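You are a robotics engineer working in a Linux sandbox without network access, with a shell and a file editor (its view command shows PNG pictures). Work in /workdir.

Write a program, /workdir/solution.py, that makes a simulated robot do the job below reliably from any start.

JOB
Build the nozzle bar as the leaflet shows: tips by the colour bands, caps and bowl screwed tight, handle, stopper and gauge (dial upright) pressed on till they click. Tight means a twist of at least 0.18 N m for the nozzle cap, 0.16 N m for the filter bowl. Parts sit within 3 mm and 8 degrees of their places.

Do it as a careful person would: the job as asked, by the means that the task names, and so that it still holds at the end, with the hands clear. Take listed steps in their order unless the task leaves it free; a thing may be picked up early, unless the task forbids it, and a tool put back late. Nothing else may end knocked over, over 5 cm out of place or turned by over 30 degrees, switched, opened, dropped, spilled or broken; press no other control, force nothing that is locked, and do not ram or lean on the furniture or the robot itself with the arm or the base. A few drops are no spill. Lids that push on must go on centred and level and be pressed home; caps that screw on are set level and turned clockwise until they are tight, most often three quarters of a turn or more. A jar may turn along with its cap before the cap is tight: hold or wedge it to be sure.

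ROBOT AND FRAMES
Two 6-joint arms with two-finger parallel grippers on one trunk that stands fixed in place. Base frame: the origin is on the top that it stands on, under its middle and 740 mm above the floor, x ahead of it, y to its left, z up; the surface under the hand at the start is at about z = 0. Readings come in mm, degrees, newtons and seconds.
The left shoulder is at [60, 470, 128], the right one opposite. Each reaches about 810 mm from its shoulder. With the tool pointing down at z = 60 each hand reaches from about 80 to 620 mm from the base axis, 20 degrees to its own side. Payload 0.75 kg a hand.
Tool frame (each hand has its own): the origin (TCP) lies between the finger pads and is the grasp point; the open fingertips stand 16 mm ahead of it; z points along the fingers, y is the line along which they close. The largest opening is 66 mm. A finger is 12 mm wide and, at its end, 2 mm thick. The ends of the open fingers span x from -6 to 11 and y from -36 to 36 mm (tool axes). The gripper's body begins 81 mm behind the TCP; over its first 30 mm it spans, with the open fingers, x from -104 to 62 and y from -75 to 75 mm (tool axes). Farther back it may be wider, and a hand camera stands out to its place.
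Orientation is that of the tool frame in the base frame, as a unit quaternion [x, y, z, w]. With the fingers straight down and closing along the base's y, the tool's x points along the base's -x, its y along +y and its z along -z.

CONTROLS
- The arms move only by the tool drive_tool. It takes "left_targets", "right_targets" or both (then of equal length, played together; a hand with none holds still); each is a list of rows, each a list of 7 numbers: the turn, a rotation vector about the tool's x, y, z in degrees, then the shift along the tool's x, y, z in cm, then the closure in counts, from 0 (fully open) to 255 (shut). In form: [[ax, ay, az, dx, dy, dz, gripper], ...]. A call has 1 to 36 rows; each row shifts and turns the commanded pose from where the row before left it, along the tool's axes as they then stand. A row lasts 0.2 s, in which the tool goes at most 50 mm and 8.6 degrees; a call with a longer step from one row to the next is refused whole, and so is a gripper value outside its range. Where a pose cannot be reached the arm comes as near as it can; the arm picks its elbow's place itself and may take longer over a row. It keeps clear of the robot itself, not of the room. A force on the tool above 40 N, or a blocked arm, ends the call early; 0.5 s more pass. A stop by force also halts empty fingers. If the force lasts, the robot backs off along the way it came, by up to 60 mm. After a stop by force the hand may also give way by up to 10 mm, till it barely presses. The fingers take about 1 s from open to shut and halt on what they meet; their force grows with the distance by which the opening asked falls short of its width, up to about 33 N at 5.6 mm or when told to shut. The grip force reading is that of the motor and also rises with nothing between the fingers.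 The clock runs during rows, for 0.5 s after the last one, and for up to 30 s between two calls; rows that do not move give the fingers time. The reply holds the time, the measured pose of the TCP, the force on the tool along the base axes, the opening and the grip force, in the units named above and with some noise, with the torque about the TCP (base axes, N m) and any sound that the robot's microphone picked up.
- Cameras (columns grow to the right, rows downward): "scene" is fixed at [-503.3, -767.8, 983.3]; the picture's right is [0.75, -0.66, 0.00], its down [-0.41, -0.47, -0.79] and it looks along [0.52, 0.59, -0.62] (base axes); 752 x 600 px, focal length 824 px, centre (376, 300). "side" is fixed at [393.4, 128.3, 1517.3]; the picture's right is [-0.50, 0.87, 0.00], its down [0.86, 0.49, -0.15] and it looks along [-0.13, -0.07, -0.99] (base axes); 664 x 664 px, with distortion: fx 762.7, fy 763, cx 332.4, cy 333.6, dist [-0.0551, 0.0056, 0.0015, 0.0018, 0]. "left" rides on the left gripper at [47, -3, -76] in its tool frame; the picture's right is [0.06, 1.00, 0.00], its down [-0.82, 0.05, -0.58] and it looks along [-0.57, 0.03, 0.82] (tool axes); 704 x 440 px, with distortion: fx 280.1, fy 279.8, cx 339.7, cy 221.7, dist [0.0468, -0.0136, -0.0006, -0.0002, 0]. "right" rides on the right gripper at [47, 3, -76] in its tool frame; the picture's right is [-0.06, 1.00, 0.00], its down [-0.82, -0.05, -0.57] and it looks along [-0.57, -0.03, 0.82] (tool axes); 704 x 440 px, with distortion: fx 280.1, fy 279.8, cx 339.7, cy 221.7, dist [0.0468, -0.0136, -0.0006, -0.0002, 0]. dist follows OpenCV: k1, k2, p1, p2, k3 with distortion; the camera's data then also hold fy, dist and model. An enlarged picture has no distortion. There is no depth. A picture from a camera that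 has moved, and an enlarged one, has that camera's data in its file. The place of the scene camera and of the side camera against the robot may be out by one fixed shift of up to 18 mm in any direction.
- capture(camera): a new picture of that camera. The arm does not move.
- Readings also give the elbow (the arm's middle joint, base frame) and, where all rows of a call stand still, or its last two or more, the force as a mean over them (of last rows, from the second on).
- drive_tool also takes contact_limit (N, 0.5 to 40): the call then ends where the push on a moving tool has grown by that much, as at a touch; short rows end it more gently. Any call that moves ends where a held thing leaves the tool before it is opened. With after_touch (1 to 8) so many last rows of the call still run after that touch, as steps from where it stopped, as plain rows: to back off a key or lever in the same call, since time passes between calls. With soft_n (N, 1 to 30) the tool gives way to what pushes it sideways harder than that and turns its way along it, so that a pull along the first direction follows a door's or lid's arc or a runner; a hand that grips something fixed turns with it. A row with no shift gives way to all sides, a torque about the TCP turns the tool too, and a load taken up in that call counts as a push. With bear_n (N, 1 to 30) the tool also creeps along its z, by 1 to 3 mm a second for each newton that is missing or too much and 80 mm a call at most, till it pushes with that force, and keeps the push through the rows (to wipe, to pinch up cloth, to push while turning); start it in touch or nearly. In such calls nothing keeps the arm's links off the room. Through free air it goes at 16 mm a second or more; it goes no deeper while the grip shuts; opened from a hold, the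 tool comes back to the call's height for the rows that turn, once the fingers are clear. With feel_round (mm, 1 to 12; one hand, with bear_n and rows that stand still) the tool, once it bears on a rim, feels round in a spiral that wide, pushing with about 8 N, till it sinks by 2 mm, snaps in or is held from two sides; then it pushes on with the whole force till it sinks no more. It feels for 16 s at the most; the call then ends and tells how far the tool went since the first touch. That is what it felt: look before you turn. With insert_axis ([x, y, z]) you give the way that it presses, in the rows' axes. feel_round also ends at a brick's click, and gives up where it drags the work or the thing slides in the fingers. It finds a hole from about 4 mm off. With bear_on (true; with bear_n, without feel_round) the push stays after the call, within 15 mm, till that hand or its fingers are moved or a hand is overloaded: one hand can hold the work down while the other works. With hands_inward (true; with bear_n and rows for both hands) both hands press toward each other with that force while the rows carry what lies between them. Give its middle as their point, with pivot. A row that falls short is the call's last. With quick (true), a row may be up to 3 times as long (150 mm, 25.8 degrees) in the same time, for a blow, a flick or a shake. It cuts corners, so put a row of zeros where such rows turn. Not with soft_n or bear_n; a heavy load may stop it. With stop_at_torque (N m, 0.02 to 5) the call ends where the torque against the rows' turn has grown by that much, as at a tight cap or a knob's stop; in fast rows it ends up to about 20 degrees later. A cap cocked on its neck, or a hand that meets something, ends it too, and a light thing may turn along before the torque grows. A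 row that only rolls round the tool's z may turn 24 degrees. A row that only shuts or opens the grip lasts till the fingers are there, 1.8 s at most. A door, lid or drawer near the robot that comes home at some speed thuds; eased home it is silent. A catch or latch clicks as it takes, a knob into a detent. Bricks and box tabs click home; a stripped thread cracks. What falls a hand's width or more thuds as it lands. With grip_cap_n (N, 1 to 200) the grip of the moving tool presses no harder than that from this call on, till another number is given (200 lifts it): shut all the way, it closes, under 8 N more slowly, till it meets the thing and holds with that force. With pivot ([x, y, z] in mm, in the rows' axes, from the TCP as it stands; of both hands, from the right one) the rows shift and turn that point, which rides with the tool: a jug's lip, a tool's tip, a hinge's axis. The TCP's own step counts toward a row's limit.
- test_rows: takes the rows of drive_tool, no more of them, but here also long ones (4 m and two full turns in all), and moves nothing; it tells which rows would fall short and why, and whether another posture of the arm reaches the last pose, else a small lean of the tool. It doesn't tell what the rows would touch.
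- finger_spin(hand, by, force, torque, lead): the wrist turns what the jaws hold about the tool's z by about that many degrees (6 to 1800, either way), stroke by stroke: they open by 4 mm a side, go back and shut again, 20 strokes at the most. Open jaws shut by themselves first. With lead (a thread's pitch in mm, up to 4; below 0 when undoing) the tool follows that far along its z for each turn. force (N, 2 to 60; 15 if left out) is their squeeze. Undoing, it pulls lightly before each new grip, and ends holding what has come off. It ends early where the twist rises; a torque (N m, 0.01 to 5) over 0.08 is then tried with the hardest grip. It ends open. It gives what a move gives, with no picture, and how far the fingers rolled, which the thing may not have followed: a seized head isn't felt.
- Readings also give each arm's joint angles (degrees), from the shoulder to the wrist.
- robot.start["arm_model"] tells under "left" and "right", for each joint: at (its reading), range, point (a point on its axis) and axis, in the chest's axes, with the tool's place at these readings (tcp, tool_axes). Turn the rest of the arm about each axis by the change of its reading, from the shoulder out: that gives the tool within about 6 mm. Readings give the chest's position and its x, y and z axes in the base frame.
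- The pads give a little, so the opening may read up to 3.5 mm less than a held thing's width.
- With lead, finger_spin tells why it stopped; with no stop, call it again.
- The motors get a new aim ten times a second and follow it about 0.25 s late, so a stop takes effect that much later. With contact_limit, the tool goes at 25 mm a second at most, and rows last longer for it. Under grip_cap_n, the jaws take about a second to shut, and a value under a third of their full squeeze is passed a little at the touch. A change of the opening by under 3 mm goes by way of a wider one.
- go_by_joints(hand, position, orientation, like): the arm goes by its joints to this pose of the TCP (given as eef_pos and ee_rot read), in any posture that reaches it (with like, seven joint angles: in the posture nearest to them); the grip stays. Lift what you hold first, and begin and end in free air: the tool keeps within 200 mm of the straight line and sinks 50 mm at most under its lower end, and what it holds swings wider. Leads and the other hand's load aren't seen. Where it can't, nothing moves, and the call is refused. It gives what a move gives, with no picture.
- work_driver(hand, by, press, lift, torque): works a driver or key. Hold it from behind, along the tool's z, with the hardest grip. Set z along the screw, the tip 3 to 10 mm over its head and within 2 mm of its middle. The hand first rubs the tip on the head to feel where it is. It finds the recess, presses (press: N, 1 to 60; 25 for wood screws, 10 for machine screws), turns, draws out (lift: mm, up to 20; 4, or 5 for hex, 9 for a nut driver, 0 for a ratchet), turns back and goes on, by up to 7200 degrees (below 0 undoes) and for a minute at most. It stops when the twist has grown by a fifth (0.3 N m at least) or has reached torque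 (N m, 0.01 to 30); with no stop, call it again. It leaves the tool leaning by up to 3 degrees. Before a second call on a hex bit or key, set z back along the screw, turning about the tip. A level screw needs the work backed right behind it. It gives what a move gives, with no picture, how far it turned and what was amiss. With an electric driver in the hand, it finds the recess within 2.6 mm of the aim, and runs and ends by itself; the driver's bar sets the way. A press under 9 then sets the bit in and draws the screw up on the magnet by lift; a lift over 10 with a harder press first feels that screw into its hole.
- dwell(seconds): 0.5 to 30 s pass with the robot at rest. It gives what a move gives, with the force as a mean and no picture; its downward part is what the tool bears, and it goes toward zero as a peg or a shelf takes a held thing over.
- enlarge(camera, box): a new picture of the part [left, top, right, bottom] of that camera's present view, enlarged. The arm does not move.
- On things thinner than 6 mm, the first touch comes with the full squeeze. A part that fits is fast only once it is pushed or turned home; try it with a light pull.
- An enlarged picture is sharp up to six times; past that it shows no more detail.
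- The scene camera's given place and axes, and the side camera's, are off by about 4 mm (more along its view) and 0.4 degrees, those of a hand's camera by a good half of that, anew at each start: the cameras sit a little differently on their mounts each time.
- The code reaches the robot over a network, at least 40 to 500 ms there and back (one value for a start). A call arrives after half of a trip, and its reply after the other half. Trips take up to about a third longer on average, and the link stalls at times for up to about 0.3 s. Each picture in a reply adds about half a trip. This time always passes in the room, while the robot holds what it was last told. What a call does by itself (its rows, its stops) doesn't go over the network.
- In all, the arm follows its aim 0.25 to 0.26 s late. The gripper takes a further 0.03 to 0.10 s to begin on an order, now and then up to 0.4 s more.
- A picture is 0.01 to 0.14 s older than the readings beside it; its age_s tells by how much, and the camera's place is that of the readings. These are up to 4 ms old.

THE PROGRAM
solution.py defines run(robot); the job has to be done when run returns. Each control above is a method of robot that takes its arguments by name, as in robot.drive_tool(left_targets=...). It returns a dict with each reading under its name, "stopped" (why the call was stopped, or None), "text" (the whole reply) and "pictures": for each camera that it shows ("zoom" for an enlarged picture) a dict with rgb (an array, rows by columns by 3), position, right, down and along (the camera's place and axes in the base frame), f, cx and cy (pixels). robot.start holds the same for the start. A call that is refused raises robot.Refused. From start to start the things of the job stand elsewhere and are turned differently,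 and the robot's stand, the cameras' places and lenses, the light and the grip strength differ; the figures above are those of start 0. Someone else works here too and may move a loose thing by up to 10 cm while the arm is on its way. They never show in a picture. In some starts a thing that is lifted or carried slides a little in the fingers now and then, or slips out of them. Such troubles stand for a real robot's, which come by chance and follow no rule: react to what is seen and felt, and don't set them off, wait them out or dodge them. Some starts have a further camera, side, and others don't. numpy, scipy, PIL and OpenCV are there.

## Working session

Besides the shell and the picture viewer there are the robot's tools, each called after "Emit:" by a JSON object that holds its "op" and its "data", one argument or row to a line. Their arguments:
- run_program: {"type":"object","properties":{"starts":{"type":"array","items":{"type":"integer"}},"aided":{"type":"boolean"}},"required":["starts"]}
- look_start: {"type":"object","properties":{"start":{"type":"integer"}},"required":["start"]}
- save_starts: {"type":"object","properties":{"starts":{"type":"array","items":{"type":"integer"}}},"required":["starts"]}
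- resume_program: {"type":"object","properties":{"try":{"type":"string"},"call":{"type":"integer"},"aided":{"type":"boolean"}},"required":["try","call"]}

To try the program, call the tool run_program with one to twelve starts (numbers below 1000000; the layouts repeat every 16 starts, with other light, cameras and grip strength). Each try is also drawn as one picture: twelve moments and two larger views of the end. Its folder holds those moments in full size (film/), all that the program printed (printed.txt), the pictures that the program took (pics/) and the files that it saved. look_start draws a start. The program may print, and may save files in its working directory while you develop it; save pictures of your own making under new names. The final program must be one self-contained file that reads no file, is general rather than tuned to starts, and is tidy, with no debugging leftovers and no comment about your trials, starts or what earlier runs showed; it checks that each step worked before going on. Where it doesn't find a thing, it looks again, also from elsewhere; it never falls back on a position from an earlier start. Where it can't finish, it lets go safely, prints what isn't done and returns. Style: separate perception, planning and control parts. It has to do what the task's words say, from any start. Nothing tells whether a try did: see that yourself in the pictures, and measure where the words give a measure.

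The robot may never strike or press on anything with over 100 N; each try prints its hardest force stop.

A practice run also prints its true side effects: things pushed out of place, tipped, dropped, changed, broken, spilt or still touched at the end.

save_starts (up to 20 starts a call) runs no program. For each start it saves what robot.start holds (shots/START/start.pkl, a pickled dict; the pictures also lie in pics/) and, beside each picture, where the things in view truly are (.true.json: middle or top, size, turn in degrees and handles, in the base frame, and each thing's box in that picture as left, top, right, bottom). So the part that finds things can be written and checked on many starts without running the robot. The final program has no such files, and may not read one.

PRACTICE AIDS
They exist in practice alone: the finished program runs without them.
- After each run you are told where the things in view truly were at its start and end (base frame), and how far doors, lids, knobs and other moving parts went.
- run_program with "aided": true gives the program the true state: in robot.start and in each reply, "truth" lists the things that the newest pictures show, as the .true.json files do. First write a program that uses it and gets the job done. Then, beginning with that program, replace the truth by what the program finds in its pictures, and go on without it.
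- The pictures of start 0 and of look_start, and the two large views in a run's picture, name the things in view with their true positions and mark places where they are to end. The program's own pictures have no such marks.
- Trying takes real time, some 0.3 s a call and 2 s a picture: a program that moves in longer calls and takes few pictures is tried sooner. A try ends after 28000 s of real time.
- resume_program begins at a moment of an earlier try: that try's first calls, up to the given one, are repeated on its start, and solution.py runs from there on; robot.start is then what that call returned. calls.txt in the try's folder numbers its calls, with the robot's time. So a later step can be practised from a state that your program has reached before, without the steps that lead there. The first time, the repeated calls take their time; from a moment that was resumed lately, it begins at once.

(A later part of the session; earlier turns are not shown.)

```bash
cd /workdir; cat src/75_crew.py src/78_turner.py src/00_head.py src/30_models.py
```

```text
# ======================================================================================
# Control: getting about and looking about
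# ======================================================================================

def side_of(arm):
    return 1 if arm.hand == "left" else -1


def own_side(arm, x, y, z, turn_deg=0):
    """A pose with the fingers straight down, given for the left arm and mirrored for the right."""
    return frame((x, y * side_of(arm), z), rot(EZ * turn_deg * DEG * side_of(arm)) @ np.diag([-1, 1, -1]))


def parking(arm):
    return own_side(arm, 290, 440, 260)


class Crew:
    """Both arms with what they know of the table: they get about and look about, one at a time."""

    def __init__(self, robot):
        self.robot = robot
        self.arms = [Arm(robot, hand) for hand in ("left", "right")]
        self.cameras = [name for name in ("scene", "side") if name in robot.start["pictures"]]
        self.world = World()
        self.planner = Planner(self.world, self.arms)

    # ----- getting about

    def travel(self, arm, goal, load=None):
        for other in self.arms:
            if other is not arm:
                self.park(other)
        self.move(arm, goal, load)

    def park(self, arm):
        if np.linalg.norm(arm.miss(parking(arm), (0, 0, 0))) > 60:
            self.move(arm, parking(arm))

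    def move(self, arm, goal, load=None):
        end = within_reach(arm, goal)
        path = None if end is None else self.planner.route(arm, end, load)
        trouble = arm.follow(path) if path else "no clear way for the arm"
        if trouble:
            self.planner.failures += [(arm, goal), (arm, backed(goal, -50))]
            raise Setback(trouble)

    # ----- the survey

    def fixed_views(self):
        return [View(self.robot.capture(camera=name)["pictures"][name]) for name in self.cameras]

    def survey(self):
        """Finds the bar, the rack and the leaflet, and calibrates both arms on the bar."""
        for arm in self.arms:
            arm.swing_to(parking(arm))
            arm.find_mount()
        fixed_views, world = self.fixed_views(), self.world
        world.spot_bar(fixed_views)
        views = [self.first_sight(arm) for arm in self.arms]
        world.spot_furniture(fixed_views + views)
        for posts in (((110, 170, -60), (200, 160, 90)), ((20, 220, 10), (150, 220, -120))):
            for arm, (y, z, turn) in itertools.product(self.arms, posts):
                for x in (-20, -70, -120):
                    with contextlib.suppress(Setback):
                        self.travel(arm, world.bar @ own_side(arm, x, y, z, turn))
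                        views.append(self.calibrated_picture(arm))
                        break
            world.base = blend(*(arm.base for arm in self.arms), 0.5)
            if world.fit_furniture(views):
                break
        for view in views[len(self.arms):]:
            world.take_stock(view)

    def first_sight(self, arm):
        """Looks at the bar from high up and calibrates on it; if need be, spots it anew from there."""
        world = self.world
        for anew, (x, y, turn) in itertools.product((False, True), ((220, 200, -10), (160, 300, -35), (300, 330, -60))):
            arm.swing_to(own_side(arm, x, y, 250, turn))
            view = arm.picture()
            if anew and arm is self.arms[0]:
                world.spot_bar([view])
            found = fit_about(view, world.bar_model, world.bar, arm.uncertainty(world.bar), 35)
            if found.score > (0.38 if anew else 0.3) and found.count > 100:
                arm.calibrate(world.bar, found)
                view.camera = arm.camera
                arm.swing_to(parking(arm))
                return view
        raise Setback("the bar can't be found")

    def calibrated_picture(self, arm):
        """A wide picture; if it shows enough of the bar, the arm is calibrated on it."""
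        view = arm.picture()
        found = self.world.fit_bar(view, arm.uncertainty(self.world.bar))
        if found.score > 0.3 and found.count > 150:
            arm.calibrate(self.world.bar, found)
            view.camera = arm.camera
        return view

    # ----- finding parts

    def look_at(self, point, distance, away_from=None):
        """Takes stock about a point, if an arm can look there."""
        arm, tool = self.planner.vantage(np.asarray(point, float), distance, away_from=away_from)
        if arm:
            self.travel(arm, tool)
            arm.open_to(FULL_OPENING)
            self.world.take_stock(self.calibrated_picture(arm))

    def search(self, enough, near=None, thorough=False):
        """Looks over the table until enough is found, if possible beginning near a point. A thorough
        search also looks closer, from two sides, and under the bar."""
        def rows(xs, ys):
            return [np.array([x, y, BEAM_FOOT]) for number, y in enumerate(ys) for x in xs[::1 if number % 2 else -1]]

        looks = [(0, point, 180, None) for point in rows((130, 330, 530), (470, 200, -200, -470))]
        if thorough:
            close = rows((60, 200, 340, 480, 620), np.arange(540, -541, -180))
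            looks += [(delay, point, 130, side) for delay, side in ((60, EX), (160, -EX)) for point in close]
            looks += [(100, carry(self.world.bar, (0, y, 6)), 110, None) for y in np.linspace(-225, 225, 4)]
        if near is not None:
            looks.sort(key=lambda look: look[0] + np.linalg.norm(look[1] - near))
        obstacles = Obstacles(self.world.furniture)
        for _, point, distance, away_from in looks:
            if enough():
                return
            if obstacles.gap(point[None], np.zeros(1)) > -15:
                with contextlib.suppress(Setback):
                    self.look_at(point, distance, away_from)

    def examine(self, arm, part):
        """Looks closely at a part that is expected under the hand; what is found takes its place."""
        world = self.world
        view = arm.close_up([part.middle])
        if world.in_pocket(part) and pocket_is_filled(view, world.rack, world.solids(part)) is not False:
            return part
        world.forget(part)
        kinds = [kind for kind in KINDS if kind.paint == part.kind.paint]
        found = recognise(view, view.pixels(part.middle), kinds, world.solids(), world.rack, closely=True)
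        if found:
            read_dial(view, found)
            keep_way_round(found, part)
            world.loose.append(found)
        else:
            world.mirages.append(part)
        return found

    def pinpoint(self, arm, part):
        """The pose of a part just under the fingers, as this arm sees it."""
        world = self.world
        view = arm.close_up([part.middle])
        if world.in_pocket(part):
            found = fit(view, RACK, world.rack, arm.uncertainty(world.rack), part.solids)
            found.pose = found.pose @ STOPPER_POCKET
        else:
            found = refit(view, part, world.solids(part), 4 if part in world.fitted else 3)
        if found.score < 0.15 or np.linalg.norm(carry(found.pose, part.kind.middle) - part.middle) > 11:
            raise Setback(f"the {part.kind.name} has moved")
        return found.pose


# ======================================================================================
# Control: screwing
# ======================================================================================

THREAD_PITCH = 2.0
TIGHT_TWIST, LEAST_TWIST = 0.28, 0.2  # N m beyond the wrist's friction: aimed at, and accepted if the pads slip
# Width times squeeze, in N mm, at which the pads slip before a thread is strained.
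RUNNING_CLUTCH, TIGHTENING_CLUTCH = 640.0, 950.0


class Turner:
    """Turns a part on its thread in strokes between two rolls of the wrist, and counts the angle."""

    def __init__(self, arm, width, stroke, wound):
        self.arm, self.width, self.wound = arm, width, wound
        self.first, self.last = stroke
        self.drags, self.start = [0.09], (arm.tool, arm.roll, wound)

    def go_back(self, roll):
        """Rolls the open fingers back, and brings them to the height to which the part has sunk."""
        arm, (tool, first_roll, first_wound) = self.arm, self.start
        arm.roll_by(roll - arm.roll, self.width + 9, grip_cap_n=FULL_GRIP)
        sunk = np.clip(THREAD_PITCH * (self.wound - first_wound) / (2 * np.pi), -6, 6)
        arm.settle(lifted(tool, -sunk) @ frame(R=rot(EZ * (arm.roll - first_roll))), sideways=2.5, upward=3.5)

    def turn(self, angle, **options):
        self.wound += self.arm.roll_by(angle, 0, THREAD_PITCH, **options)
        if self.arm.opening < self.width - 7:
            raise Setback("the fingers have lost the part")

    @property
    def twist(self):
        return self.arm.twist - np.median(self.drags)

    def undo(self):
        while self.wound > -np.pi:
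            self.go_back(self.last)
            self.turn(self.first - self.last)
            if self.arm.reply["stopped"]:
                raise Setback("the part won't come undone")
        self.wound = 0

    def screw_on(self, most):
        """Runs the part on with a light grip and tightens it where it resists; tells whether it is tight."""
        for _ in range(int(most / (self.last - self.first)) + 1):
            self.go_back(self.first)
            self.turn(self.last - self.first, grip_cap_n=RUNNING_CLUTCH / self.width, stop_at_torque=0.1)
            if not self.arm.reply["stopped"] and self.twist < 0.12:
                self.drags.append(self.arm.twist)
            elif self.tighten():
                return True
        return False

    def tighten(self):
        self.go_back(self.first)
        twists = []
        while len(twists) < 28 and self.arm.roll < self.last:
            self.turn(2.5 * DEG, grip_cap_n=TIGHTENING_CLUTCH / self.width)
            twists.append(self.twist)
            if len(twists) > 2 and np.mean(twists[-3:]) > TIGHT_TWIST:
                return True
            if len(twists) > 9 and np.mean(twists[-4:]) < 0.06:
                return False
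        return np.mean(twists[-6:]) > LEAST_TWIST
"""Builds the nozzle bar with two arms, guided by fixed cameras and hand cameras.

Parts of this file: geometry, models of the things, perception, planning, control, the job.
Lengths are in mm, angles in radians unless a name says otherwise; poses are 4 x 4 matrices.
"""
import contextlib
import copy
import functools
import itertools
import re
from dataclasses import dataclass, replace

import cv2
import numpy as np
from scipy.optimize import linear_sum_assignment
from scipy.spatial import ConvexHull
from scipy.spatial.distance import cdist
from scipy.spatial.transform import Rotation

# ======================================================================================
# Models of the things
# ======================================================================================

# The bar's axes: origin on the table under its middle, y along it to the filter, z up.
BEAM_HALF, BEAM_YS, BEAM_FOOT, BAR_TOP = 16.1, (-263.4, 277.5), 19.5, 50.0
NECK_YS, NECK_TOP = (105.0, 35.0, -35.0, -105.0), 78.0
FILTER_Y, FILTER_TOP = 245.0, 70.0
STEM_Y, STEM_FOOT, STEM_TOP = 170.0, 64.0, 78.5
GAUGE_Y, STOPPER_Y, PORT_TOP = -175.0, -240.0, 66.7
BRACKET_YS = (-207.4, 205.0)


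def bar_solids(bands):
    """The bare bar with these colours of the bands."""
    def post(y, *profile):
        return Lathe(*profile, at=frame((0, y, 0)))

    top = BAR_TOP
    solids = [
        rounded_beam(BEAM_HALF, BEAM_YS, (BEAM_FOOT, top), 4, "grey"),
        post(FILTER_Y, (0, 30), (26, 30, "grey"), (26, 56, "grey"), (19.9, 56, "grey"),
             (19.9, FILTER_TOP - 1.2, "grey"), (19, FILTER_TOP - 0.2, "grey"), (13, FILTER_TOP - 0.2, "grey"),
             (13, 56, "hole"), (0, 56, "hole")),
        post(STEM_Y, (0, top), (13, top, "grey"), (13, STEM_FOOT, "grey"), (4, STEM_FOOT, "grey"),
             (4, STEM_TOP - 1, "steel"), (3, STEM_TOP, "steel"), (0, STEM_TOP, "steel")),
        Lathe((0, 277.5), (7.8, 277.5, "brass"), (7.8, 309, "brass"), (0, 309, "brass"),
              at=frame((0, 0, 35), rot(-EX * np.pi / 2)))]
    for y, (half, *zs) in itertools.product(BRACKET_YS, ((39, 0, 4), (17.5, 4, BEAM_FOOT - 0.1))):
        solids.append(box((-half, half), (y - 11, y + 11), zs, "grey"))
    for y, colour in zip(NECK_YS, bands):
        solids.append(rounded_beam(BEAM_HALF + 0.05, (y - 14.6, y + 14.6), (BEAM_FOOT - 0.05, top + 0.05), 4, colour))
        solids.append(post(y, (0, top), (10.8, top, "grey"), (10.8, NECK_TOP - 1, "grey"),
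                           (10.1, NECK_TOP - 0.3, "grey"), (7.5, NECK_TOP - 0.3, "grey"),
                           (7.5, top + 1, "hole"), (0, top + 1, "hole")))
    for y, radius, bore, colour in ((GAUGE_Y, 9, 4.3, "blue"), (STOPPER_Y, 11, 6.3, "red")):
        solids.append(post(y, (0, top), (radius, top, "grey"), (radius, PORT_TOP - 2.8, "grey"),
                           (radius, PORT_TOP, colour), (bore, PORT_TOP, colour), (bore, top + 1, "hole"),
                           (0, top + 1, "hole")))
    return solids


# The rack's axes: origin on the table under its middle, y along it as on the bar.
RACK_HALF, RACK_TOP, STOPPER_POCKET_Y = (22.5, 245.5), 18.0, -55.0
POCKETS = {225: 7.4, 185: 7.4, 145: 5.4, 105: 5.4, 65: 5.4, 5: 4.4, -55: 6.4, -95: 5.4, -135: 5.4, -175: 7.4, -215: 7.4}
RACK = [box((-RACK_HALF[0], RACK_HALF[0]), (-RACK_HALF[1], RACK_HALF[1]), (0, RACK_TOP), "white"),
        *[Lathe((0, 0), (radius, 0, "pocket"), (radius, 0.1, "pocket"), (0, 0.1, "pocket"), at=frame((0, y, RACK_TOP)))
          for y, radius in POCKETS.items()]]

# The leaflet's axes: origin at the middle of its lower edge, y along that, leaning toward x.
LEAFLET_HALF, LEAFLET_LENGTH = 212.0, 305.0
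LEAFLET_UP = np.array([np.sin(30 * DEG), 0, np.cos(30 * DEG)])
LEAFLET = [Block([corner + y * EY for corner in (0 * EX, LEAFLET_UP * LEAFLET_LENGTH, 200 * EX)
                  for y in (-LEAFLET_HALF, LEAFLET_HALF)], "white")]


def pillar(radius, height, at):
    return Lathe((0, 0), (radius, 0, "finger"), (radius, height, "finger"), (0, height, "finger"), at=at)


# The robot's trunk and the pedestals of its arms, in its base frame.
ARM_FEET = ((60, 470, 0), (60, -470, 0))
TRUNK = pillar(26, 700, frame((0, 0, 90), rot(-EY * 19 * DEG)))
ROBOT = [pillar(48, 30, frame()), pillar(38, 105, frame()), TRUNK,
         *[pillar(radius, height, frame(foot)) for foot in ARM_FEET for radius, height in ((104, 22), (62, 165))]]


def finger_solids(opening, *sections):
    """Both fingers in the tool's axes; a section is (z, least and most x, least and most y)."""
    return [Block([(x, side * (opening / 2 + y), z) for z, xs, ys in pair for x in xs for y in ys], "finger")
            for side in (-1, 1) for pair in zip(sections, sections[1:])]


FULL_OPENING = 66.0
FINGER_TIP = (14.2, (-0.55, 9.4), (-0.4, 1.3))
FINGER_OUTLINE = (FINGER_TIP, (-26.8, (-15.8, 11.7), (3.8, 35.6)))
FINGER_BULK = (FINGER_TIP, (-27, (-16, 18), (3.5, 20)), (-64, (-34, 34), (5, 27)))
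# The pads reach beyond what shows of the fingers.
PAD_END, PAD_XS = 16.7, (-5.5, 10.0)


@dataclass(eq=False)
class Kind:
    """A kind of part. Its axes: origin at the middle of its foot, z up when it is in place."""
    name: str
    paint: str  # by which it is spotted
    solids: list
    tilts: tuple  # at which it can rest on the table, in degrees about its y
    width: float  # between the fingers
    pinch: float  # the height on its axis at which it is gripped
    pad: tuple  # where that point lies in the tool's axes
    turns: int = 0  # how many ways round are right for it; 0 for any
    pocket: float = 6.0  # the height of its foot when it stands in the rack
    slack: float = 0.25  # how far its true outline may be from the model's
    deepest: float = -np.inf  # the height on its axis above which the fingers clear a flange

    def __post_init__(self):
        self.corners = np.vstack([solid.corners for solid in self.solids])
        self.height = self.corners[:, 2].max()
        self.middle = self.height / 2 * EZ
        self.reach = np.linalg.norm(self.corners - self.middle, axis=1).max()
        self.flip = frame(2 * self.middle, rot(EY * np.pi))

    def resting(self, tilt_deg, turn):
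        """A pose in which it rests on the table with its middle over the origin."""
        R = rot(EZ * turn) @ rot(EY * tilt_deg * DEG)
        return frame((*-(R @ self.middle)[:2], -(self.corners @ R[2]).min()), R)


def nozzle_tip(paint):
    return Kind(f"{paint} tip", paint, [Lathe(
        (0, 0), (5, 0, paint), (5, 6, paint), (9.9, 6, paint), (9.9, 8.8, paint), (6.7, 8.8, paint),
        (6.6, 19.5, paint), (4.15, 25, paint), (1.1, 25, paint), (0, 25, "hole"))],
        tilts=(0, 105, 51), width=13.3, pinch=17.5, pad=(2.5, 0, 12.5), pocket=12, deepest=10.6)


TIPS = {paint: nozzle_tip(paint) for paint in ("blue", "yellow", "red")}
FLANGE_WIDTH, FLANGE_HEIGHT = 19.8, 7.4  # where a tip is gripped if the fingers come from its foot
STRAINER = Kind("strainer", "green", [Lathe(
    (0, 0), (6.2, 0, "mesh"), (6.9, 0.7, "mesh"), (6.9, 24, "mesh"), (9.8, 24, "green"), (9.8, 32, "green"),
    (5.4, 32, "green"), (5.4, 24, "green"), (0, 24, "grey"))],
    tilts=(0, 84, 180), width=19.6, pinch=28, pad=(2.5, 0, 11.2))
CAP = Kind("nozzle cap", "black", [Lathe(
    (0, 20), (11.3, 20, "dark"), (11.3, 0, "dark"), (15.6, 0, "black"), (15.6, 22.6, "black"),
    (14.2, 24, "black"), (7, 24, "black"), (7, 20, "dark"), (0, 20, "dark"))],
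    tilts=(0, 90, 180), width=32, pinch=14, pad=(0.5, 0, 8.2), slack=0.5)
SCREEN = Kind("filter screen", "orange", [Lathe(
    (0, 0), (10.5, 0, "orange"), (12, 1.5, "orange"), (12, 5, "orange"), (12, 53, "mesh"),
    (12, 56.5, "orange"), (10.5, 58, "orange"), (0, 58, "orange"))],
    tilts=(0, 90), width=24, pinch=47, pad=(1.5, 0, 7.2))
BOWL = Kind("filter bowl", "glass", [Lathe((0, 0), (24.6, 0, "glass"), (24.6, 60, "glass"), (0, 60, "glass"))],
            tilts=(0, 90, 180), width=49.3, pinch=45, pad=(0.5, 0, 5.2), slack=0.5)
HANDLE = Kind("valve handle", "red", [
    Lathe((0, 13), (4.3, 13, "bore"), (4.3, 0, "bore"), (11, 0, "red"), (11, 16, "red"), (0, 16, "red")),
    *[rounded_beam(5.3, ys, (0.3, 15.9), 1.5, "red") for ys in ((-27.5, -8), (8, 27.5))]],
    tilts=(0, 90, 180), width=22, pinch=9, pad=(2, 0, 9.7), turns=2)
GAUGE = Kind("pressure gauge", "black", [Lathe(
    (0, 0), (3.3, 0, "brass"), (4, 0.7, "brass"), (4, 12, "brass"), (7, 12, "brass"), (7, 22, "brass"),
    (22, 22, "black"), (22, 40, "black"), (19.6, 40, "black"), (0, 40, "white"))],
    tilts=(0, 50, 90, 180), width=44, pinch=31, pad=(1.5, 0, 7.2), turns=1)
STOPPER = Kind("stopper", "white", [Lathe(
    (0, 0), (5, 0, "plug"), (6, 1, "plug"), (6, 12, "plug"), (9.5, 12, "plug"), (9.5, 26.3, "knob"),
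    (7.9, 28, "knob"), (0, 28, "plug"))],
    tilts=(0, 90, 180), width=19, pinch=22, pad=(2, 0, 9.2))
STOPPER_POCKET = frame((0, STOPPER_POCKET_Y, STOPPER.pocket))
KINDS = [STRAINER, *TIPS.values(), CAP, SCREEN, BOWL, HANDLE, GAUGE, STOPPER]
HANDLE_SPAN = 55.0


@dataclass(eq=False)
class Part:
    kind: Kind
    pose: np.ndarray
    seen_from: float = np.inf  # the distance of the nearest camera that has seen it there
    dial_read: bool = False

    @property
    def turn_known(self):
        return self.kind is not GAUGE or self.dial_read

    @property
    def middle(self):
        return carry(self.pose, self.kind.middle)

    @property
    def solids(self):
        return placed(self.kind.solids, self.pose)
```

```bash
cd /workdir; cat src/40_fit.py src/50_survey.py
```

```text
# ======================================================================================
# Perception: pictures, and fitting a model's edges to them
# ======================================================================================

def tone(rgb):
    """Logarithmic lightness and two colour shares; shade changes mainly the first."""
    red, green, blue = rgb[..., 0], rgb[..., 1], rgb[..., 2]
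    top = np.maximum(np.maximum(red, green), np.maximum(blue, 0))
    light = np.log(0.5 * top + np.maximum(red + green + blue, 0) / 6 + 15)
    return np.stack([light, (red - green) / (top + 35), (blue - green) / (top + 35)], -1)


def likeness(seen, expected, light=0.45):
    """From 0 to 1: how well seen tones agree with expected ones."""
    off = seen - expected
    width = 0.07 + 0.13 * np.hypot(expected[..., 1], expected[..., 2]) + 0.08 * (expected[..., 0] < 4.3)
    miss = (off[..., 0] / light) ** 2 + (off[..., 1] ** 2 + off[..., 2] ** 2) / width ** 2
    return 1 / (1 + (miss / 4) ** 2)


def paint_map(tones, *paints):
    """How much each pixel looks like one of these paints, lit from above or from the side."""
    return np.max([likeness(tones, tone(colour).astype(np.float32))
                   for paint in paints for colour in PALETTE[PAINT[paint]]], axis=0)


def table_colour(rgb, guess=None):
    """The table's colour in a picture: the commonest one that is near the guess."""
    pixels = cv2.resize(rgb, None, fx=0.2, fy=0.2, interpolation=cv2.INTER_AREA).reshape(-1, 3)
    tones = tone(pixels.astype(float))
    colour = TABLE_COLOUR if guess is None else guess
    for width in (0.15, 0.08, 0.05) if guess is None else (0.05,):
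        alike = (np.linalg.norm(tones[:, 1:] - tone(colour)[1:], axis=1) < width) & (tones[:, 0] > 4.4)
        if alike.mean() > 0.03:
            lit = tones[:, 0] >= np.quantile(tones[alike, 0], 0.3)
            colour = np.median(pixels[alike & lit], axis=0)
    return colour


class View:
    """A picture without distortion, balanced on the table's colour, with the camera's pose in the
    world and the solids that ride in front of its lens."""

    def __init__(self, picture, table=None):
        rgb = picture["rgb"]
        self.size = np.array(rgb.shape[1::-1])
        self.focal = np.array([picture["f"], picture.get("fy", picture["f"])], float)
        self.centre = np.array([picture["cx"], picture["cy"]], float) - 0.5
        self.table = table_colour(rgb, table)
        if np.any(picture.get("dist", 0)):
            K = np.array([[self.focal[0], 0, self.centre[0]], [0, self.focal[1], self.centre[1]], [0, 0, 1]])
            zoom = 1 + max(picture["dist"][0], 0)
            self.focal *= zoom
            maps = cv2.initUndistortRectifyMap(K, np.array(picture["dist"], float), None, K * (zoom, zoom, 1),
                                               rgb.shape[1::-1], cv2.CV_32FC1)
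            rgb = cv2.remap(rgb, *maps, cv2.INTER_CUBIC, borderMode=cv2.BORDER_REPLICATE)
        gain = (TABLE_COLOUR / self.table).astype(np.float32)
        self.rgb = cv2.GaussianBlur(rgb * gain, (0, 0), 0.6)
        axes = np.array([picture["right"], picture["down"], picture["along"]], float).T
        self.camera = frame(picture["position"], Rotation.from_matrix(axes).as_matrix())
        self.riders = []

    @property
    def eye(self):
        return self.camera[:3, 3]

    def local(self, points):
        return (np.asarray(points, float) - self.eye) @ self.camera[:3, :3]

    def pixels(self, points):
        """Where points of the world appear."""
        local = self.local(points)
        return local[..., :2] / np.maximum(local[..., 2:], 1) * self.focal + self.centre

    def scale(self, points):
        """Pixels for a millimetre at these points."""
        return self.focal[0] / np.maximum(self.local(points)[..., 2], 20)

    def rays(self, pixels):
        flat = (np.asarray(pixels, float) - self.centre) / self.focal
        return unit(np.concatenate([flat, np.ones_like(flat[..., :1])], -1)) @ self.camera[:3, :3].T

    def ground(self, pixel, height):
        """The point at this height that appears at the pixel."""
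        ray = self.rays(pixel)
        return self.eye + ray * (height - self.eye[2]) / min(ray[2], -0.05)

    def cast(self, scene, rays):
        return cast(scene + [(solid, self.camera @ T) for solid, T in self.riders], self.eye, rays)

    def without(self, scene):
        """A copy in which these solids and the riders are painted over with the table's colour."""
        pixels = np.stack(np.meshgrid(*(np.arange(0, size, 4) for size in self.size)), -1)
        covered = np.uint8(self.cast(scene, self.rays(pixels).reshape(-1, 3))[3] >= 0).reshape(pixels.shape[:2])
        covered = cv2.resize(cv2.dilate(covered, np.ones((3, 3))), self.rgb.shape[1::-1])
        view = copy.copy(self)
        view.rgb = np.where(covered[..., None], np.float32(TABLE_COLOUR), self.rgb)
        return view

    def looks_down_on(self, point):
        """Whether a point is seen steeply enough to tell where on the table it lies."""
        return self.eye[2] - point[2] > 0.38 * np.linalg.norm(point - self.eye) - 35

    def holds(self, pixels, margin=3):
        return ((pixels >= margin) & (pixels <= self.size - 1 - margin)).all(-1)

    def colours(self, pixels):
        """The colours at a grid of pixels."""
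        return cv2.remap(self.rgb, pixels.astype(np.float32), None, cv2.INTER_LINEAR,
                         borderMode=cv2.BORDER_REPLICATE)


def expected_tone(paint, normal):
    lit = np.clip(normal[:, 2:], -0.3, 1)
    return tone(PALETTE[paint, 0] * lit + PALETTE[paint, 1] * (1 - lit))


class Outline:
    """The edges of a model that other solids don't hide in a view: points in the model's axes,
    directions across the edges in the picture, and for both sides the tone expected and whether
    it is the model's own. Distances across the edges count in grains: so many pixels as the model
    may be out by."""

    def __init__(self, view, solids, pose, others, density, slack):
        self.view = view
        own = placed(solids, pose)
        scene = own + others
        points, directions = [], []
        for solid, T in own:
            spacing = max(density / view.scale(carry(T, solid.middle)), 0.7)
            p, d = solid.edges(carry(inverse(T), view.eye), spacing)
            points.append(carry(T, p))
            directions.append(d @ T[:3, :3].T)
        points, directions = np.vstack(points), np.vstack(directions)
        pixels = view.pixels(points)
        across = unit(view.pixels(points + 0.01 * directions) - pixels)[:, ::-1] * (1, -1)
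        keep = view.holds(pixels) & (view.local(points)[:, 2] > 20)
        sight = points[keep] - view.eye
        keep[keep] = view.cast(scene, unit(sight))[0] > np.linalg.norm(sight, axis=1) - 1.0
        points, pixels, across = points[keep], pixels[keep], across[keep]

        def beside(offset):
            _, normal, paint, which = view.cast(scene, view.rays(pixels + offset * across))
            return expected_tone(paint, normal), (which >= 0) & (which < len(own))

        tones, is_own = (np.stack(pair, 1) for pair in zip(beside(-1.3), beside(1.3)))
        hair = 0.1 * view.scale(points)[:, None]
        keep = np.linalg.norm(beside(-hair)[0] - beside(hair)[0], axis=1) > 0.1
        keep &= (np.linalg.norm(tones[:, 0] - tones[:, 1], axis=1) > 0.12) & is_own.any(1)
        self.points, self.across = carry(inverse(pose), points[keep]), across[keep]
        self.tones, self.own = tones[keep], is_own[keep]
        self.grain = max(1.0, slack * np.median(view.scale(points))) if len(points) else 1.0
        self.spots = self.weights = None

    def places(self, pose):
        return (self.view.pixels(carry(pose, self.points)) * self.across).sum(1) / self.grain

    def slopes(self, pose):
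        """How each point moves across its edge with a small change of the pose."""
        p = self.view.local(carry(pose, self.points))
        pull = self.across * self.view.focal / p[:, 2:] / self.grain
        force = np.c_[pull, -(pull * p[:, :2]).sum(1) / p[:, 2]] @ self.view.camera[:3, :3].T @ pose[:3, :3]
        return np.c_[force, np.cross(self.points, force)]

    def find_edges(self, pose, reach, shade, choices=5):
        """Notes, for each point, the likeliest edges in the picture within reach; the model's own
        faces may be darker than expected by up to the shade."""
        steps = int(reach * self.grain) + 4
        offsets = np.arange(-steps, steps + 1)
        grid = self.view.pixels(carry(pose, self.points))[:, None] + offsets[:, None] * self.across[:, None]
        along = self.across[:, None, ::-1] * (1, -1)
        strip = sum(self.view.colours(grid + way * along) for way in (-1, 0, 1)) / 3
        slope = np.linalg.norm(strip[:, 4:-2] - strip[:, 2:-4], axis=2)
        before, at, after = slope[:, :-2], slope[:, 1:-1], slope[:, 2:]
        tones = tone(strip)
        inner, outer = tones[:, 2:-6], tones[:, 6:-2]
        weight = ((at > before) & (at >= after)) * at ** 2 / (at ** 2 + 8 ** 2) * self.view.holds(grid[:, 4:-4])
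        expected = []
        for side, seen in enumerate((inner, outer)):
            own, lit = self.own[:, side, None], self.tones[:, side, None]
            expected.append(lit + np.clip(seen - lit, -shade * own[..., None], 0) * EX)
            floor = np.where(own, 0.03, 0.3)
            weight = weight * (floor + (1 - floor) * likeness(seen, expected[-1]))
        scale = (0.6, 1, 1)
        step, due = (inner - outer) * scale, (expected[0] - expected[1]) * scale
        agreement = np.clip((unit(step) * unit(due)).sum(2), 0, 1)
        size = np.linalg.norm(step, axis=2) / np.maximum(np.linalg.norm(due, axis=2), 0.07)
        weight = weight * (0.1 + 0.9 * agreement ** 2) * np.minimum(size / 0.4, 1) ** 2
        best = np.argsort(-weight, axis=1)[:, :choices]
        fine = np.clip((after - before) / (2 * np.maximum(2 * at - before - after, 1e-6)), -0.5, 0.5)
        self.spots = np.take_along_axis(offsets[4:-4] + fine, best, 1) / self.grain + self.places(pose)[:, None]
        self.weights = np.take_along_axis(weight, best, 1)

    def gaps(self, pose):
        return self.spots - self.places(pose)[:, None]

    def support(self, gaps, width):
        """How well edges in the picture back each point; gaps lead from points to edges."""
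        return (self.weights * np.exp(-0.5 * (gaps / width) ** 2)).max(-1)

    def likeliest_change(self, pose, covariance, tries=600):
        """Of many changes drawn from the covariance, the one that the edges back best, and how coarse it is."""
        slopes = self.slopes(pose)
        values, vectors = np.linalg.eigh(covariance)
        root = vectors * np.sqrt(np.maximum(values, 0))
        motion = slopes @ root
        strengths, modes = np.linalg.eigh(motion.T @ motion / len(motion))
        strengths = np.sqrt(np.maximum(strengths, 0))
        width = max(1.5, 0.2 * strengths[-1], 0.5 * strengths[-4])
        draws = np.random.default_rng(0).normal(size=(tries, 6)) * (strengths > 0.7 * width) * 1.2
        draws[0] = 0
        changes = draws @ (root @ modes).T
        gaps = self.gaps(pose).astype(np.float32) - (changes @ slopes.T).astype(np.float32)[..., None]
        total = self.support(gaps, width).mean(1) - 0.004 * (draws ** 2).sum(1)
        return changes[total.argmax()], width


@dataclass
class Fit:
    """A model's pose in the world, what the picture alone tells about small changes of it, and
    the share of its outline that the picture backs."""
    pose: np.ndarray
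    information: np.ndarray
    score: float = 0.0
    outline: Outline = None

    @property
    def covariance(self):
        return np.linalg.inv(self.information + np.linalg.inv(spread(100, 30)))

    @property
    def count(self):
        return len(self.outline.points) if self.outline else 0


def fit(view, solids, guess, covariance, others=(), passes=3, density=5, slack=0.2, shade=0.0):
    """Fits a model's edges to a view; the covariance is that of changes to the guessed pose."""
    prior = np.linalg.inv(covariance)
    pose, width, result = guess, 2.0, Fit(guess, np.zeros((6, 6)))
    for number in range(passes):
        line = Outline(view, solids, pose, list(others), density * (1.6 if number == 0 else 1), slack)
        if len(line.points) < 6:
            break
        if number == 0:
            slopes = line.slopes(pose)
            sway = np.sqrt(np.quantile(((slopes @ covariance) * slopes).sum(1), 0.8))
            line.find_edges(pose, np.clip(2.5 * sway, 4, 70), shade)
            jump, width = line.likeliest_change(pose, covariance)
            pose = pose @ nudge(jump)
        else:
            line.find_edges(pose, 2.5 * width + 2, shade)
        for sigma in np.geomspace(width, max(0.3 * width, 0.9), 6):
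            gaps, slopes = line.gaps(pose), line.slopes(pose) / sigma
            belief = line.weights * np.exp(-0.5 * (gaps / sigma) ** 2)
            belief /= belief.sum(1, keepdims=True) + 0.2
            information = slopes.T @ (slopes * belief.sum(1)[:, None]) / 4
            pull = slopes.T @ (belief * gaps).sum(1) / sigma / 4 - prior @ change(guess, pose)
            pose = pose @ nudge(np.linalg.solve(information + prior, pull))
        width = max(0.5 * width, 1.5)
        result = Fit(pose, information, float(line.support(line.gaps(pose), 1.3).mean()), line)
    return result


# ======================================================================================
# Perception: finding the fixed things
# ======================================================================================

TABLE_XS, TABLE_YS = (-60, 860), (-760, 760)
BAND_COLOURS = tuple(TIPS)


def best_placement(views, probes, headings, step):
    """The level pose at which a model's probes best match the views; a probe is (points, paints, weight)."""
    margin = 400
    xs, ys = (np.arange(low - margin, high + margin, step) for low, high in (TABLE_XS, TABLE_YS))
    ground = np.stack([*np.meshgrid(xs, ys, indexing="ij"), np.zeros((len(xs), len(ys)))], -1)
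    inner, layers = margin // step, []
    for points, paints, weight in probes:
        for height in np.unique(points[:, 2]):
            layer = 0
            for view in views:
                pixels = view.pixels(ground + height * EZ)
                layer = layer + paint_map(tone(view.colours(pixels)), *paints) * view.holds(pixels)
            layers.append((cv2.blur(layer, (2, 2)) * weight / len(points), points[points[:, 2] == height]))
    best = (-np.inf, None)
    for turn in headings:
        total = 0
        for layer, points in layers:
            for dx, dy in np.rint((points @ rot(EZ * turn).T)[:, :2] / step).astype(int) + inner:
                total = total + layer[dx:dx + len(xs) - 2 * inner, dy:dy + len(ys) - 2 * inner]
        i, j = np.unravel_index(total.argmax(), total.shape)
        if total[i, j] > best[0]:
            best = (total[i, j], frame((xs[i + inner], ys[j + inner], 0), rot(EZ * turn)))
    return best[1]


def grid(xs, ys, zs):
    return np.array(list(itertools.product(xs, ys, zs)), float)


def spot_bar(views):
    between = (-210, -140, -70, 0, 70, 140, 205)
    probes = [(grid((-13, 13), NECK_YS, [BAR_TOP]), BAND_COLOURS, 1.0),
              (grid([0], between, [BAR_TOP]), ["grey"], 1.0),
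              (grid([0], between, [BAR_TOP]), BAND_COLOURS, -1.0),
              (grid((-8, 8), [STOPPER_Y], [PORT_TOP]), ["red"], 0.3),
              (grid([0], (285, 298), [40]), ["brass"], 0.3)]
    return best_placement(views, probes, np.arange(-180, 180, 1.5) * DEG, 5)


def spot_rack(views):
    along = np.linspace(-1, 1, 12) * (RACK_HALF[1] - 8)
    top, beside = grid((-13, 13), along, [RACK_TOP]), grid((-45, 45), along, [RACK_TOP])
    probes = [(top, ["white"], 1.0), (top, ["table"], -1.0), (beside, ["white"], -1.0), (beside, ["table"], 1.0),
              (grid([0], np.array([-1, 1]) * (RACK_HALF[1] + 18), [RACK_TOP]), ["white"], -0.2)]
    return best_placement(views, probes, np.arange(-90, 90, 1.5) * DEG, 5)


def spot_leaflet(views):
    def on_sheet(ys, ups):
        return np.round([up * LEAFLET_UP + y * EY for y in ys for up in ups], 1)

    half, length = LEAFLET_HALF, LEAFLET_LENGTH
    across, upward = np.linspace(15 - half, half - 15, 5), np.linspace(15, length - 15, 4)
    probes = [(on_sheet(across, upward), ["white"], 2.0),
              (on_sheet((-half - 15, half + 15), upward), ["white"], -0.5),
              (on_sheet(across, (-15, length + 15)), ["white"], -0.5)]
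    return best_placement(views, probes, np.arange(-60, 61, 3) * DEG, 8)


def fit_about(view, solids, guess, covariance, step, others=()):
    """The fit of a large thing from a guess or, if that is poor, the best one from places round it."""
    fits = []
    for offset in sorted(grid((0, -step, step), (0, -step, step), [0]), key=np.linalg.norm):
        fits.append(fit(view, solids, guess @ frame(offset), covariance, others, passes=4))
        if fits[-1].score > 0.42:
            break
    return max(fits, key=lambda found: found.score * min(found.count, 150))


def fit_level(views, solids, pose, shift, turn_deg, others):
    """Fits a thing that stands level on the table to several views; also tells how many points of its
    outline they back."""
    free = [0, 1, 5]
    for share in (1, 0.3):
        covariance = spread((shift * share, shift * share, 1.5), (0.3, 0.3, turn_deg * share))
        information, pull, backed_points = np.linalg.inv(covariance), np.zeros(6), 0
        for view in views:
            found = fit(view, solids, pose, covariance, others)
            if found.score > 0.3:
                weight = np.linalg.inv(found.covariance + spread(1, 0.2))
                information, pull = information + weight, pull + weight @ change(pose, found.pose)
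                backed_points += found.score * found.count
        x, y, turn = np.linalg.solve(information[np.ix_(free, free)], pull[free])
        pose = pose @ frame((x, y, 0), rot(EZ * turn))
    return pose, backed_points


def band_colours(views, bar):
    """The colour of the band at each neck, from the points of it that nothing hides."""
    scene, colours = placed(bar_solids(["grey"] * len(NECK_YS)), bar), []
    for y in NECK_YS:
        points = carry(bar, grid((-12, -8, 8, 12), (y - 11, y + 11), [BAR_TOP]))
        votes = np.zeros(len(BAND_COLOURS))
        for view in views:
            pixels, sights = view.pixels(points), points - view.eye
            clear = view.holds(pixels) & (view.cast(scene, unit(sights))[0] > np.linalg.norm(sights, axis=1) - 3)
            tones = tone(view.colours(pixels[None]))[0]
            votes += [paint_map(tones, colour) @ (clear * view.scale(points)) for colour in BAND_COLOURS]
        colours.append(BAND_COLOURS[votes.argmax()])
    return colours
```

```bash
cd /workdir; cat dev/x_log.py; ls tries 2>/dev/null | tail -5; ls
```

```text
import pickle, sys, time, json, io, os, inspect as _inspect
np.set_printoptions(precision=1, suppress=True, linewidth=190)
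DEV = type('D', (), dict(spy=None, base=0, n=0, depth=0, job=None, images=True))
def log(*a): print('[%d %.0f]' % (DEV.base + DEV.spy.calls, DEV.spy.clock) + ' ' * DEV.depth, *a) if DEV.spy else print(*a)
def show(T): return '%s t%.1f y%.1f' % (T[:3, 3], tilt(T) / DEG, heading(T[:3, 0]) / DEG)
def overlay(view, res, scale=1, im=None):
    if im is None:
        im = np.clip(view.rgb, 0, 255).astype(np.uint8); im = cv2.resize(im, None, fx=scale, fy=scale, interpolation=cv2.INTER_CUBIC)
    line = res.outline
    if line:
        px = view.pixels(carry(res.pose, line.points)); s = line.support(line.gaps(res.pose), 1.3)
        for p, w in zip(px, s): cv2.circle(im, tuple((((p + .5) * scale - .5) * 16).astype(int)), 12, (255, 0, 255) if w < .3 else (0, 255, 255), -1, cv2.LINE_AA, 4)
    return im
def _shared():
    d = {'K' + k.name: k for k in KINDS}
    for n, s in (('RACK', RACK), ('ROBOT', ROBOT), ('LEAF', LEAFLET), *[('S' + k.name, k.solids) for k in KINDS]):
        d.update({n + str(i): x for i, x in enumerate(s)})
    return d
class _P(pickle.Pickler):
    def persistent_id(s, o):
        if isinstance(o, (Kind, Lathe, Block)): return s.ids.get(id(o))
        if type(o).__name__ == 'Spy' or type(o).__name__ == 'FakeRobot': return 'robot'
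        if isinstance(o, np.ndarray) and o.ndim == 3 and o.size > 200000:
            k = 1 if o.dtype == np.uint8 else 1.2
            return ('im', k, cv2.imencode('.png', np.clip(o / k + (k > 1) * .5, 0, 255).astype(np.uint8))[1].tobytes())
        if isinstance(o, type) and o.__name__ in globals() and globals()[o.__name__] is o and o.__module__ == __name__: return 'class:' + o.__name__
class _U(pickle.Unpickler):
    def persistent_load(s, p):
        if isinstance(p, tuple):
            im = cv2.imdecode(np.frombuffer(p[2], np.uint8), -1); return im if p[1] == 1 else im.astype(np.float32) * np.float32(p[1])
        if p == 'robot': return DEV.spy
        if p.startswith('class:'): return globals()[p[6:]]
        return _shared().get(p) or box((0, 1), (0, 1), (-9, -8), 'grey')
def dump(o, path):
    with open(path, 'wb') as f: p = _P(f); p.ids = {id(v): k for k, v in _shared().items()}; p.dump(o)
def load(path):
    with open(path, 'rb') as f: return _U(f).load()
def _tag(): return '%04d' % (DEV.base + DEV.spy.calls)
def _brief(x):
    if isinstance(x, Part): return '%s@%s' % (x.kind.name, show(x.pose))
    if isinstance(x, Step): return x.name
    if isinstance(x, Arm): return x.hand
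    if isinstance(x, Grasp): return 'G(%s lean%.0f w%.0f o%.0f c%.1f)' % (x.arm.hand, lean(x.hold) / DEG, x.width, x.opening, x.cost)
    if isinstance(x, Shove): return 'S(%s o%.0f %s %s c%.1f)' % (x.arm.hand + ' pinch' * x.pinches, x.opening, show(x.start), x.stroke, x.cost)
    if isinstance(x, Placing): return 'P(%s %s c%.1f)' % (x.in_socket, show(x.pose), x.cost)
    if isinstance(x, np.ndarray) and x.shape == (4, 4): return show(x)
    if isinstance(x, (tuple, list)) and len(x) < 5: return '(' + ', '.join(map(_brief, x)) + ')'
    if isinstance(x, (float, np.floating)): return '%.2f' % x
    if isinstance(x, (np.ndarray, int, str, bool, np.bool_)) or x is None: return str(x)
    return type(x).__name__
def traced(cls, *names, after=None):
    for name in names:
        if not hasattr(cls, name): continue
        def wrap_(f=getattr(cls, name), name=name):
            def g(s, *a, **k):
                if not after: log(name, *map(_brief, a))
                DEV.depth += 1; c = time.process_time()
                try: r = f(s, *a, **k)
                finally: DEV.depth -= 1
                c = time.process_time() - c
                if after: log(name, *after(s, a, r), '(%.1fs)' % c if c > 1 else '')
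                elif r is not None: log(' =>', name, _brief(r))
                return r
            return g
        setattr(cls, name, wrap_())
_fit = fit
def fit(view, solids, guess, covariance, others=(), **k):
    r = _fit(view, solids, guess, covariance, others, **k)
    names = [f.f_code.co_name for f in _frames()]
    names = [n for n in names if n not in ('<genexpr>', '<listcomp>', 'g', 'refit', 'fit_bar', '<lambda>', 'fit_from')]
    if DEV.spy and names[0] != 'recognise' and names[1] != 'follow_rack':
        DEV.n += 1; name = '%s_%03d_%s' % (_tag(), DEV.n % 1000, names[0])
        log('fit', name[5:], 'score %.2f n %d' % (r.score, r.count), 'chg', change(guess, r.pose) / np.r_[1, 1, 1, DEG, DEG, DEG])
        im = overlay(view, r); cv2.putText(im, '%s %.2f' % (name, r.score), (4, 16), 0, .5, (255, 0, 0), 1, cv2.LINE_AA)
        cv2.imwrite('o%s.jpg' % name, im[:, :, ::-1], [1, 85])
        dump((view, solids, guess, covariance, list(others), k), 'f%s.pkl' % name)
    return r
def _frames():
    f = sys._getframe(2)
    while f: yield f; f = f.f_back
def draw_parts(view, parts):
    im = np.clip(view.rgb, 0, 255).astype(np.uint8)
    for p in parts:
        if view.holds(view.pixels(p.middle)) and view.local(p.middle)[2] > 20:
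            px = view.pixels(carry(p.pose, p.kind.corners)); cv2.polylines(im, [(cv2.convexHull(px.astype(np.float32)) * 16).astype(np.int32)], True, (255, 0, 255), 1, cv2.LINE_AA, 4)
            cv2.putText(im, '%s %.0f' % (p.kind.name.replace('nozzle ', '').replace('filter ', '')[:8], tilt(p.pose) / DEG), tuple(int(v) for v in px.max(0)), 0, .35, (0, 0, 0), 1, cv2.LINE_AA)
    return im
_take = World.take_stock
def take_stock(s, view, *a):
    if not DEV.spy: return _take(s, view, *a)
    DEV.n += 1; name = '%s_%03d_stock' % (_tag(), DEV.n % 1000); dump((s, view), 'f%s.pkl' % name); old = list(s.loose); c = time.process_time()
    _take(s, view, *a)
    new = [p for p in s.loose if p not in old]; lost = [p for p in old if p not in s.loose and not any(np.linalg.norm(p.middle - q.middle) < 12 and q.kind is p.kind for q in new)]
    fresh = [q for q in new if not any(np.linalg.norm(p.middle - q.middle) < 12 and q.kind is p.kind for p in old)]
    log('stock', name[5:8], '%.1fs' % (time.process_time() - c), len(s.loose), 'new', [_brief(p) for p in fresh], 'lost', [_brief(p) for p in lost])
    im = draw_parts(view, s.loose); cv2.putText(im, name, (4, 16), 0, .5, (255, 0, 0), 1, cv2.LINE_AA); cv2.imwrite('o%s.jpg' % name, im[:, :, ::-1], [1, 85])
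World.take_stock = take_stock
_examine = Crew.examine
_close_up = Arm.close_up
def close_up(s, *a, **k):
    DEV.view = _close_up(s, *a, **k); return DEV.view
Arm.close_up = close_up
def examine(s, arm, part, *a):
    r = _examine(s, arm, part, *a)
    DEV.n += 1; name = '%s_%03d_examine' % (_tag(), DEV.n % 1000); dump((s.world, DEV.view, part, r), 'f%s.pkl' % name)
    im = draw_parts(DEV.view, [r] if r else []); cv2.putText(im, name, (4, 16), 0, .5, (255, 0, 0), 1, cv2.LINE_AA); cv2.imwrite('o%s.jpg' % name, im[:, :, ::-1], [1, 85])
    log('examine', name[5:8], _brief(r), 'moved', r and r.middle - part.middle, r and r.dial_read or '')
    return r
Crew.examine = examine
def _state(s, a, r): return 'F', s.read('contact_force'), 'z %.1f open %.1f' % (s.tool[2, 3], s.opening), 'LATCHED'*s.latched, s.reply.get('stopped') or '', '' if r is None else _brief(r)
traced(Crew, 'survey', 'first_sight', 'look_at', 'move')
traced(Fitter, 'approach', 'close_in', 'pick', 'set_down', 'insert', 'press', 'inspect', 'screw', 'press_home', 'release', 'shove')
traced(Planner, 'choose_grasp', 'choose_placing', 'shove', after=lambda s, a, r: [_brief(r)])
traced(Arm, 'grip', 'shift', 'feel_in', 'spin', after=_state)
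traced(Arm, 'settle', after=lambda s, a, r: ['miss', s.miss(a[0], a[1] if len(a) > 1 else (0, 0, 0)), 'F', s.read('contact_force')])
traced(Arm, 'calibrate', after=lambda s, a, r: [s.hand, 'base', show(s.base), 'off', s.offsets / DEG])
traced(Arm, 'find_mount', after=lambda s, a, r: [s.hand, s.mount[:3, 3]])
traced(Job, 'recover')
_advance = Job.advance
def advance(s, step):
    dump(s, 'ck%s.pkl' % _tag()); log('==== ADVANCE', step.name, 'try', step.tries)
    if DEV.stop and DEV.stop(s, step): raise SystemExit
    _advance(s, step)
DEV.stop = DEV.patch = None
Job.advance = advance
_run = run
def run(robot):
    DEV.spy = robot
    try:
        if robot.start.get('time_s', 0) > 0.5:
            jobs = [(p, load(p)) for p in open('/workdir/dev/resume.txt').read().split()]
            path, job = min(jobs, key=lambda e: sum(np.abs(np.subtract(a.reply[a.hand + '_eef_pos'], robot.start[a.hand + '_eef_pos'])).sum() for a in e[1].crew.arms)); DEV.base = int(path[-8:-4]); del jobs
            if DEV.patch: DEV.patch(job)
            for arm in job.crew.arms: arm.note(robot.start)
            job.work()
            print('undone', [s.name for s in job.steps if not s.done])
        else: _run(robot)
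    except SystemExit: pass
    lines = [l.strip() for l in open('log.txt') if not l.startswith(('[', ' '))]
    return ' | '.join(lines)[-900:]
traced(Fitter, 'revisit')
traced(Fitter, 'reach_down', after=lambda s, a, r: [r, 'miss', a[0].miss(a[1], a[2]), 'F', a[0].read('contact_force')])
traced(Fitter, 'see_load', after=lambda s, a, r: ['hold', show(s.grasp.hold)])
traced(Turner, 'undo')
def _turned(s, a, r): return 'wound %.0f' % (s.wound / DEG), 'twist %.2f' % s.arm.twist, 'F', s.arm.read('contact_force'), s.arm.tool[:3, 3], 'open %.1f' % s.arm.opening, (s.arm.reply['stopped'] or '')[:40]
_turn = Turner.turn
def turn(s, angle, **k):
    _turn(s, angle, **k)
    if abs(angle) > 5 * DEG: log('turn %.0f' % (angle / DEG), *_turned(s, 0, 0))
    else: DEV.tw.append(round(float(s.arm.twist), 2))
Turner.turn = turn; DEV.tw = []
def _tw(s, a, r):
    tw, DEV.tw = DEV.tw, []; return r, 'drag %.2f' % np.median(s.drags), tw, *_turned(s, a, r)
traced(Turner, 'tighten', after=_tw)
_follow0 = Arm.follow
def follow(s, path, stride=35.0, **k):
    r = _follow0(s, path, stride, **k)
    m, F = s.miss(s.pose(path[-1]), (0, 0, 0)), s.read('contact_force')
    if np.linalg.norm(m) > 7 or np.linalg.norm(F) > 14: log('BEHIND', [f.f_code.co_name for f in _frames() if f.f_code.co_name not in ('g', 'follow')][:2], m, 'F', F, r or '')
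    return r
Arm.follow = follow
dev
pics
runs
shots
solution.py
src
src_bak_025
src_bak_026
src_bak_030
src_bak_032
src_bak_033
start0
```

```bash
cd /workdir; cat dev/ed.py dev/t_sum.py dev/build.py; cat dev/x_drop.py
```

```text
def sub(p,a,b,n=1):
    import glob
    p=glob.glob('/workdir/src/'+p+'*')[0]; s=open(p).read(); assert a in s,(p,a); open(p,'w').write(s.replace(a,b,n))
def between(p,a,b,new):
    import glob
    p=glob.glob('/workdir/src/'+p+'*')[0]; s=open(p).read(); i=s.index(a); j=s.index(b,i+1) if b else len(s); open(p,'w').write(s[:i]+new+s[j:])
import sys,glob,re,itertools
for run in sorted(glob.glob(f'../runs/{sys.argv[1]}_*')):
    try: L=open(run+'/log.txt').read().splitlines()
    except FileNotFoundError: L=open(run+'/printed.txt').read().splitlines()
    out=[]
    for l in L:
        if 'DROPPED' in l: out.append('DROP '+re.sub(r' +',' ',l.split('DROPPED')[1].split(' bar')[0]).strip())
        elif not l.startswith(('[',' ')) and 'PRACTICE' not in l: out.append(re.sub(r'stopped in row.*left the tool.*','SLIP',l))
    s=' | '.join(k+(f' x{n}' if n>1 else '') for k,n in ((k,len(list(g))) for k,g in itertools.groupby(out)))
    for a,b in (('nozzle ',''),('filter ',''),('pressure ',''),('valve ',''),(" isn't where it was",' gone'),("the fingers haven't got the",'missed'),(' as they should',''),(" can't be gripped where it lay",' NOGRIP'),('the ','')): s=s.replace(a,b)
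    print(run[8:],s,'\n')
import glob,sys
def source():
    return ''.join(open(f).read() for f in sorted(glob.glob('/workdir/src/*.py')))
SHIM='''import sys
sys.path.insert(0, "/workdir/dev")
import built, spy


def run(robot):
    spy.run(built, robot)
'''
if __name__=='__main__':
    s=source()
    for extra in sys.argv[1:]: s+='\n\n'+open(extra).read()
    compile(s,'solution.py','exec')
    if sys.argv[1:]: open('/workdir/dev/built.py','w').write(s); s=SHIM
    open('/workdir/solution.py','w').write(s)
# Practice only: the fingers are opened in the middle of some carries, to exercise the recovery.
DEV.drop_p = 0.3; DEV.dropped = set(); DEV.rng = None; DEV.step = None; DEV.always = ()
_adv2 = Job.advance
def advance(s, step):
    DEV.step = step; return _adv2(s, step)
Job.advance = advance
_move2 = Crew.move
def move(s, arm, goal, load=None):
    if DEV.rng is None: DEV.rng = np.random.default_rng(int(s.robot.start['pictures']['scene']['rgb'][::7, ::7].sum()))
    if load and DEV.step.name not in DEV.dropped:
        DEV.dropped.add(DEV.step.name)
        if DEV.rng.random() < DEV.drop_p or DEV.step.name in DEV.always:
            end = within_reach(arm, goal); path = None if end is None else s.planner.route(arm, end, load)
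            if path:
                rows, trail = arm.rows(path, 35.0); k = min(int(len(rows) * DEV.rng.uniform(.2, .9)), 32)
                wide = closure_for(arm.opening + 10)
                rows = rows[:k] + [r[:6] + [wide] for r in rows[k:k + 2]] + [[0] * 6 + [wide]] * 2
                arm.drive(rows); arm.trail = np.zeros(6); arm.grip()
                log('DROPPED', DEV.step.name, 'at', arm.tool[:3, 3], 'bar', s.world.bar[:3, 3])
                raise Setback('PRACTICE DROP')
    return _move2(s, arm, goal, load)
Crew.move = move
```

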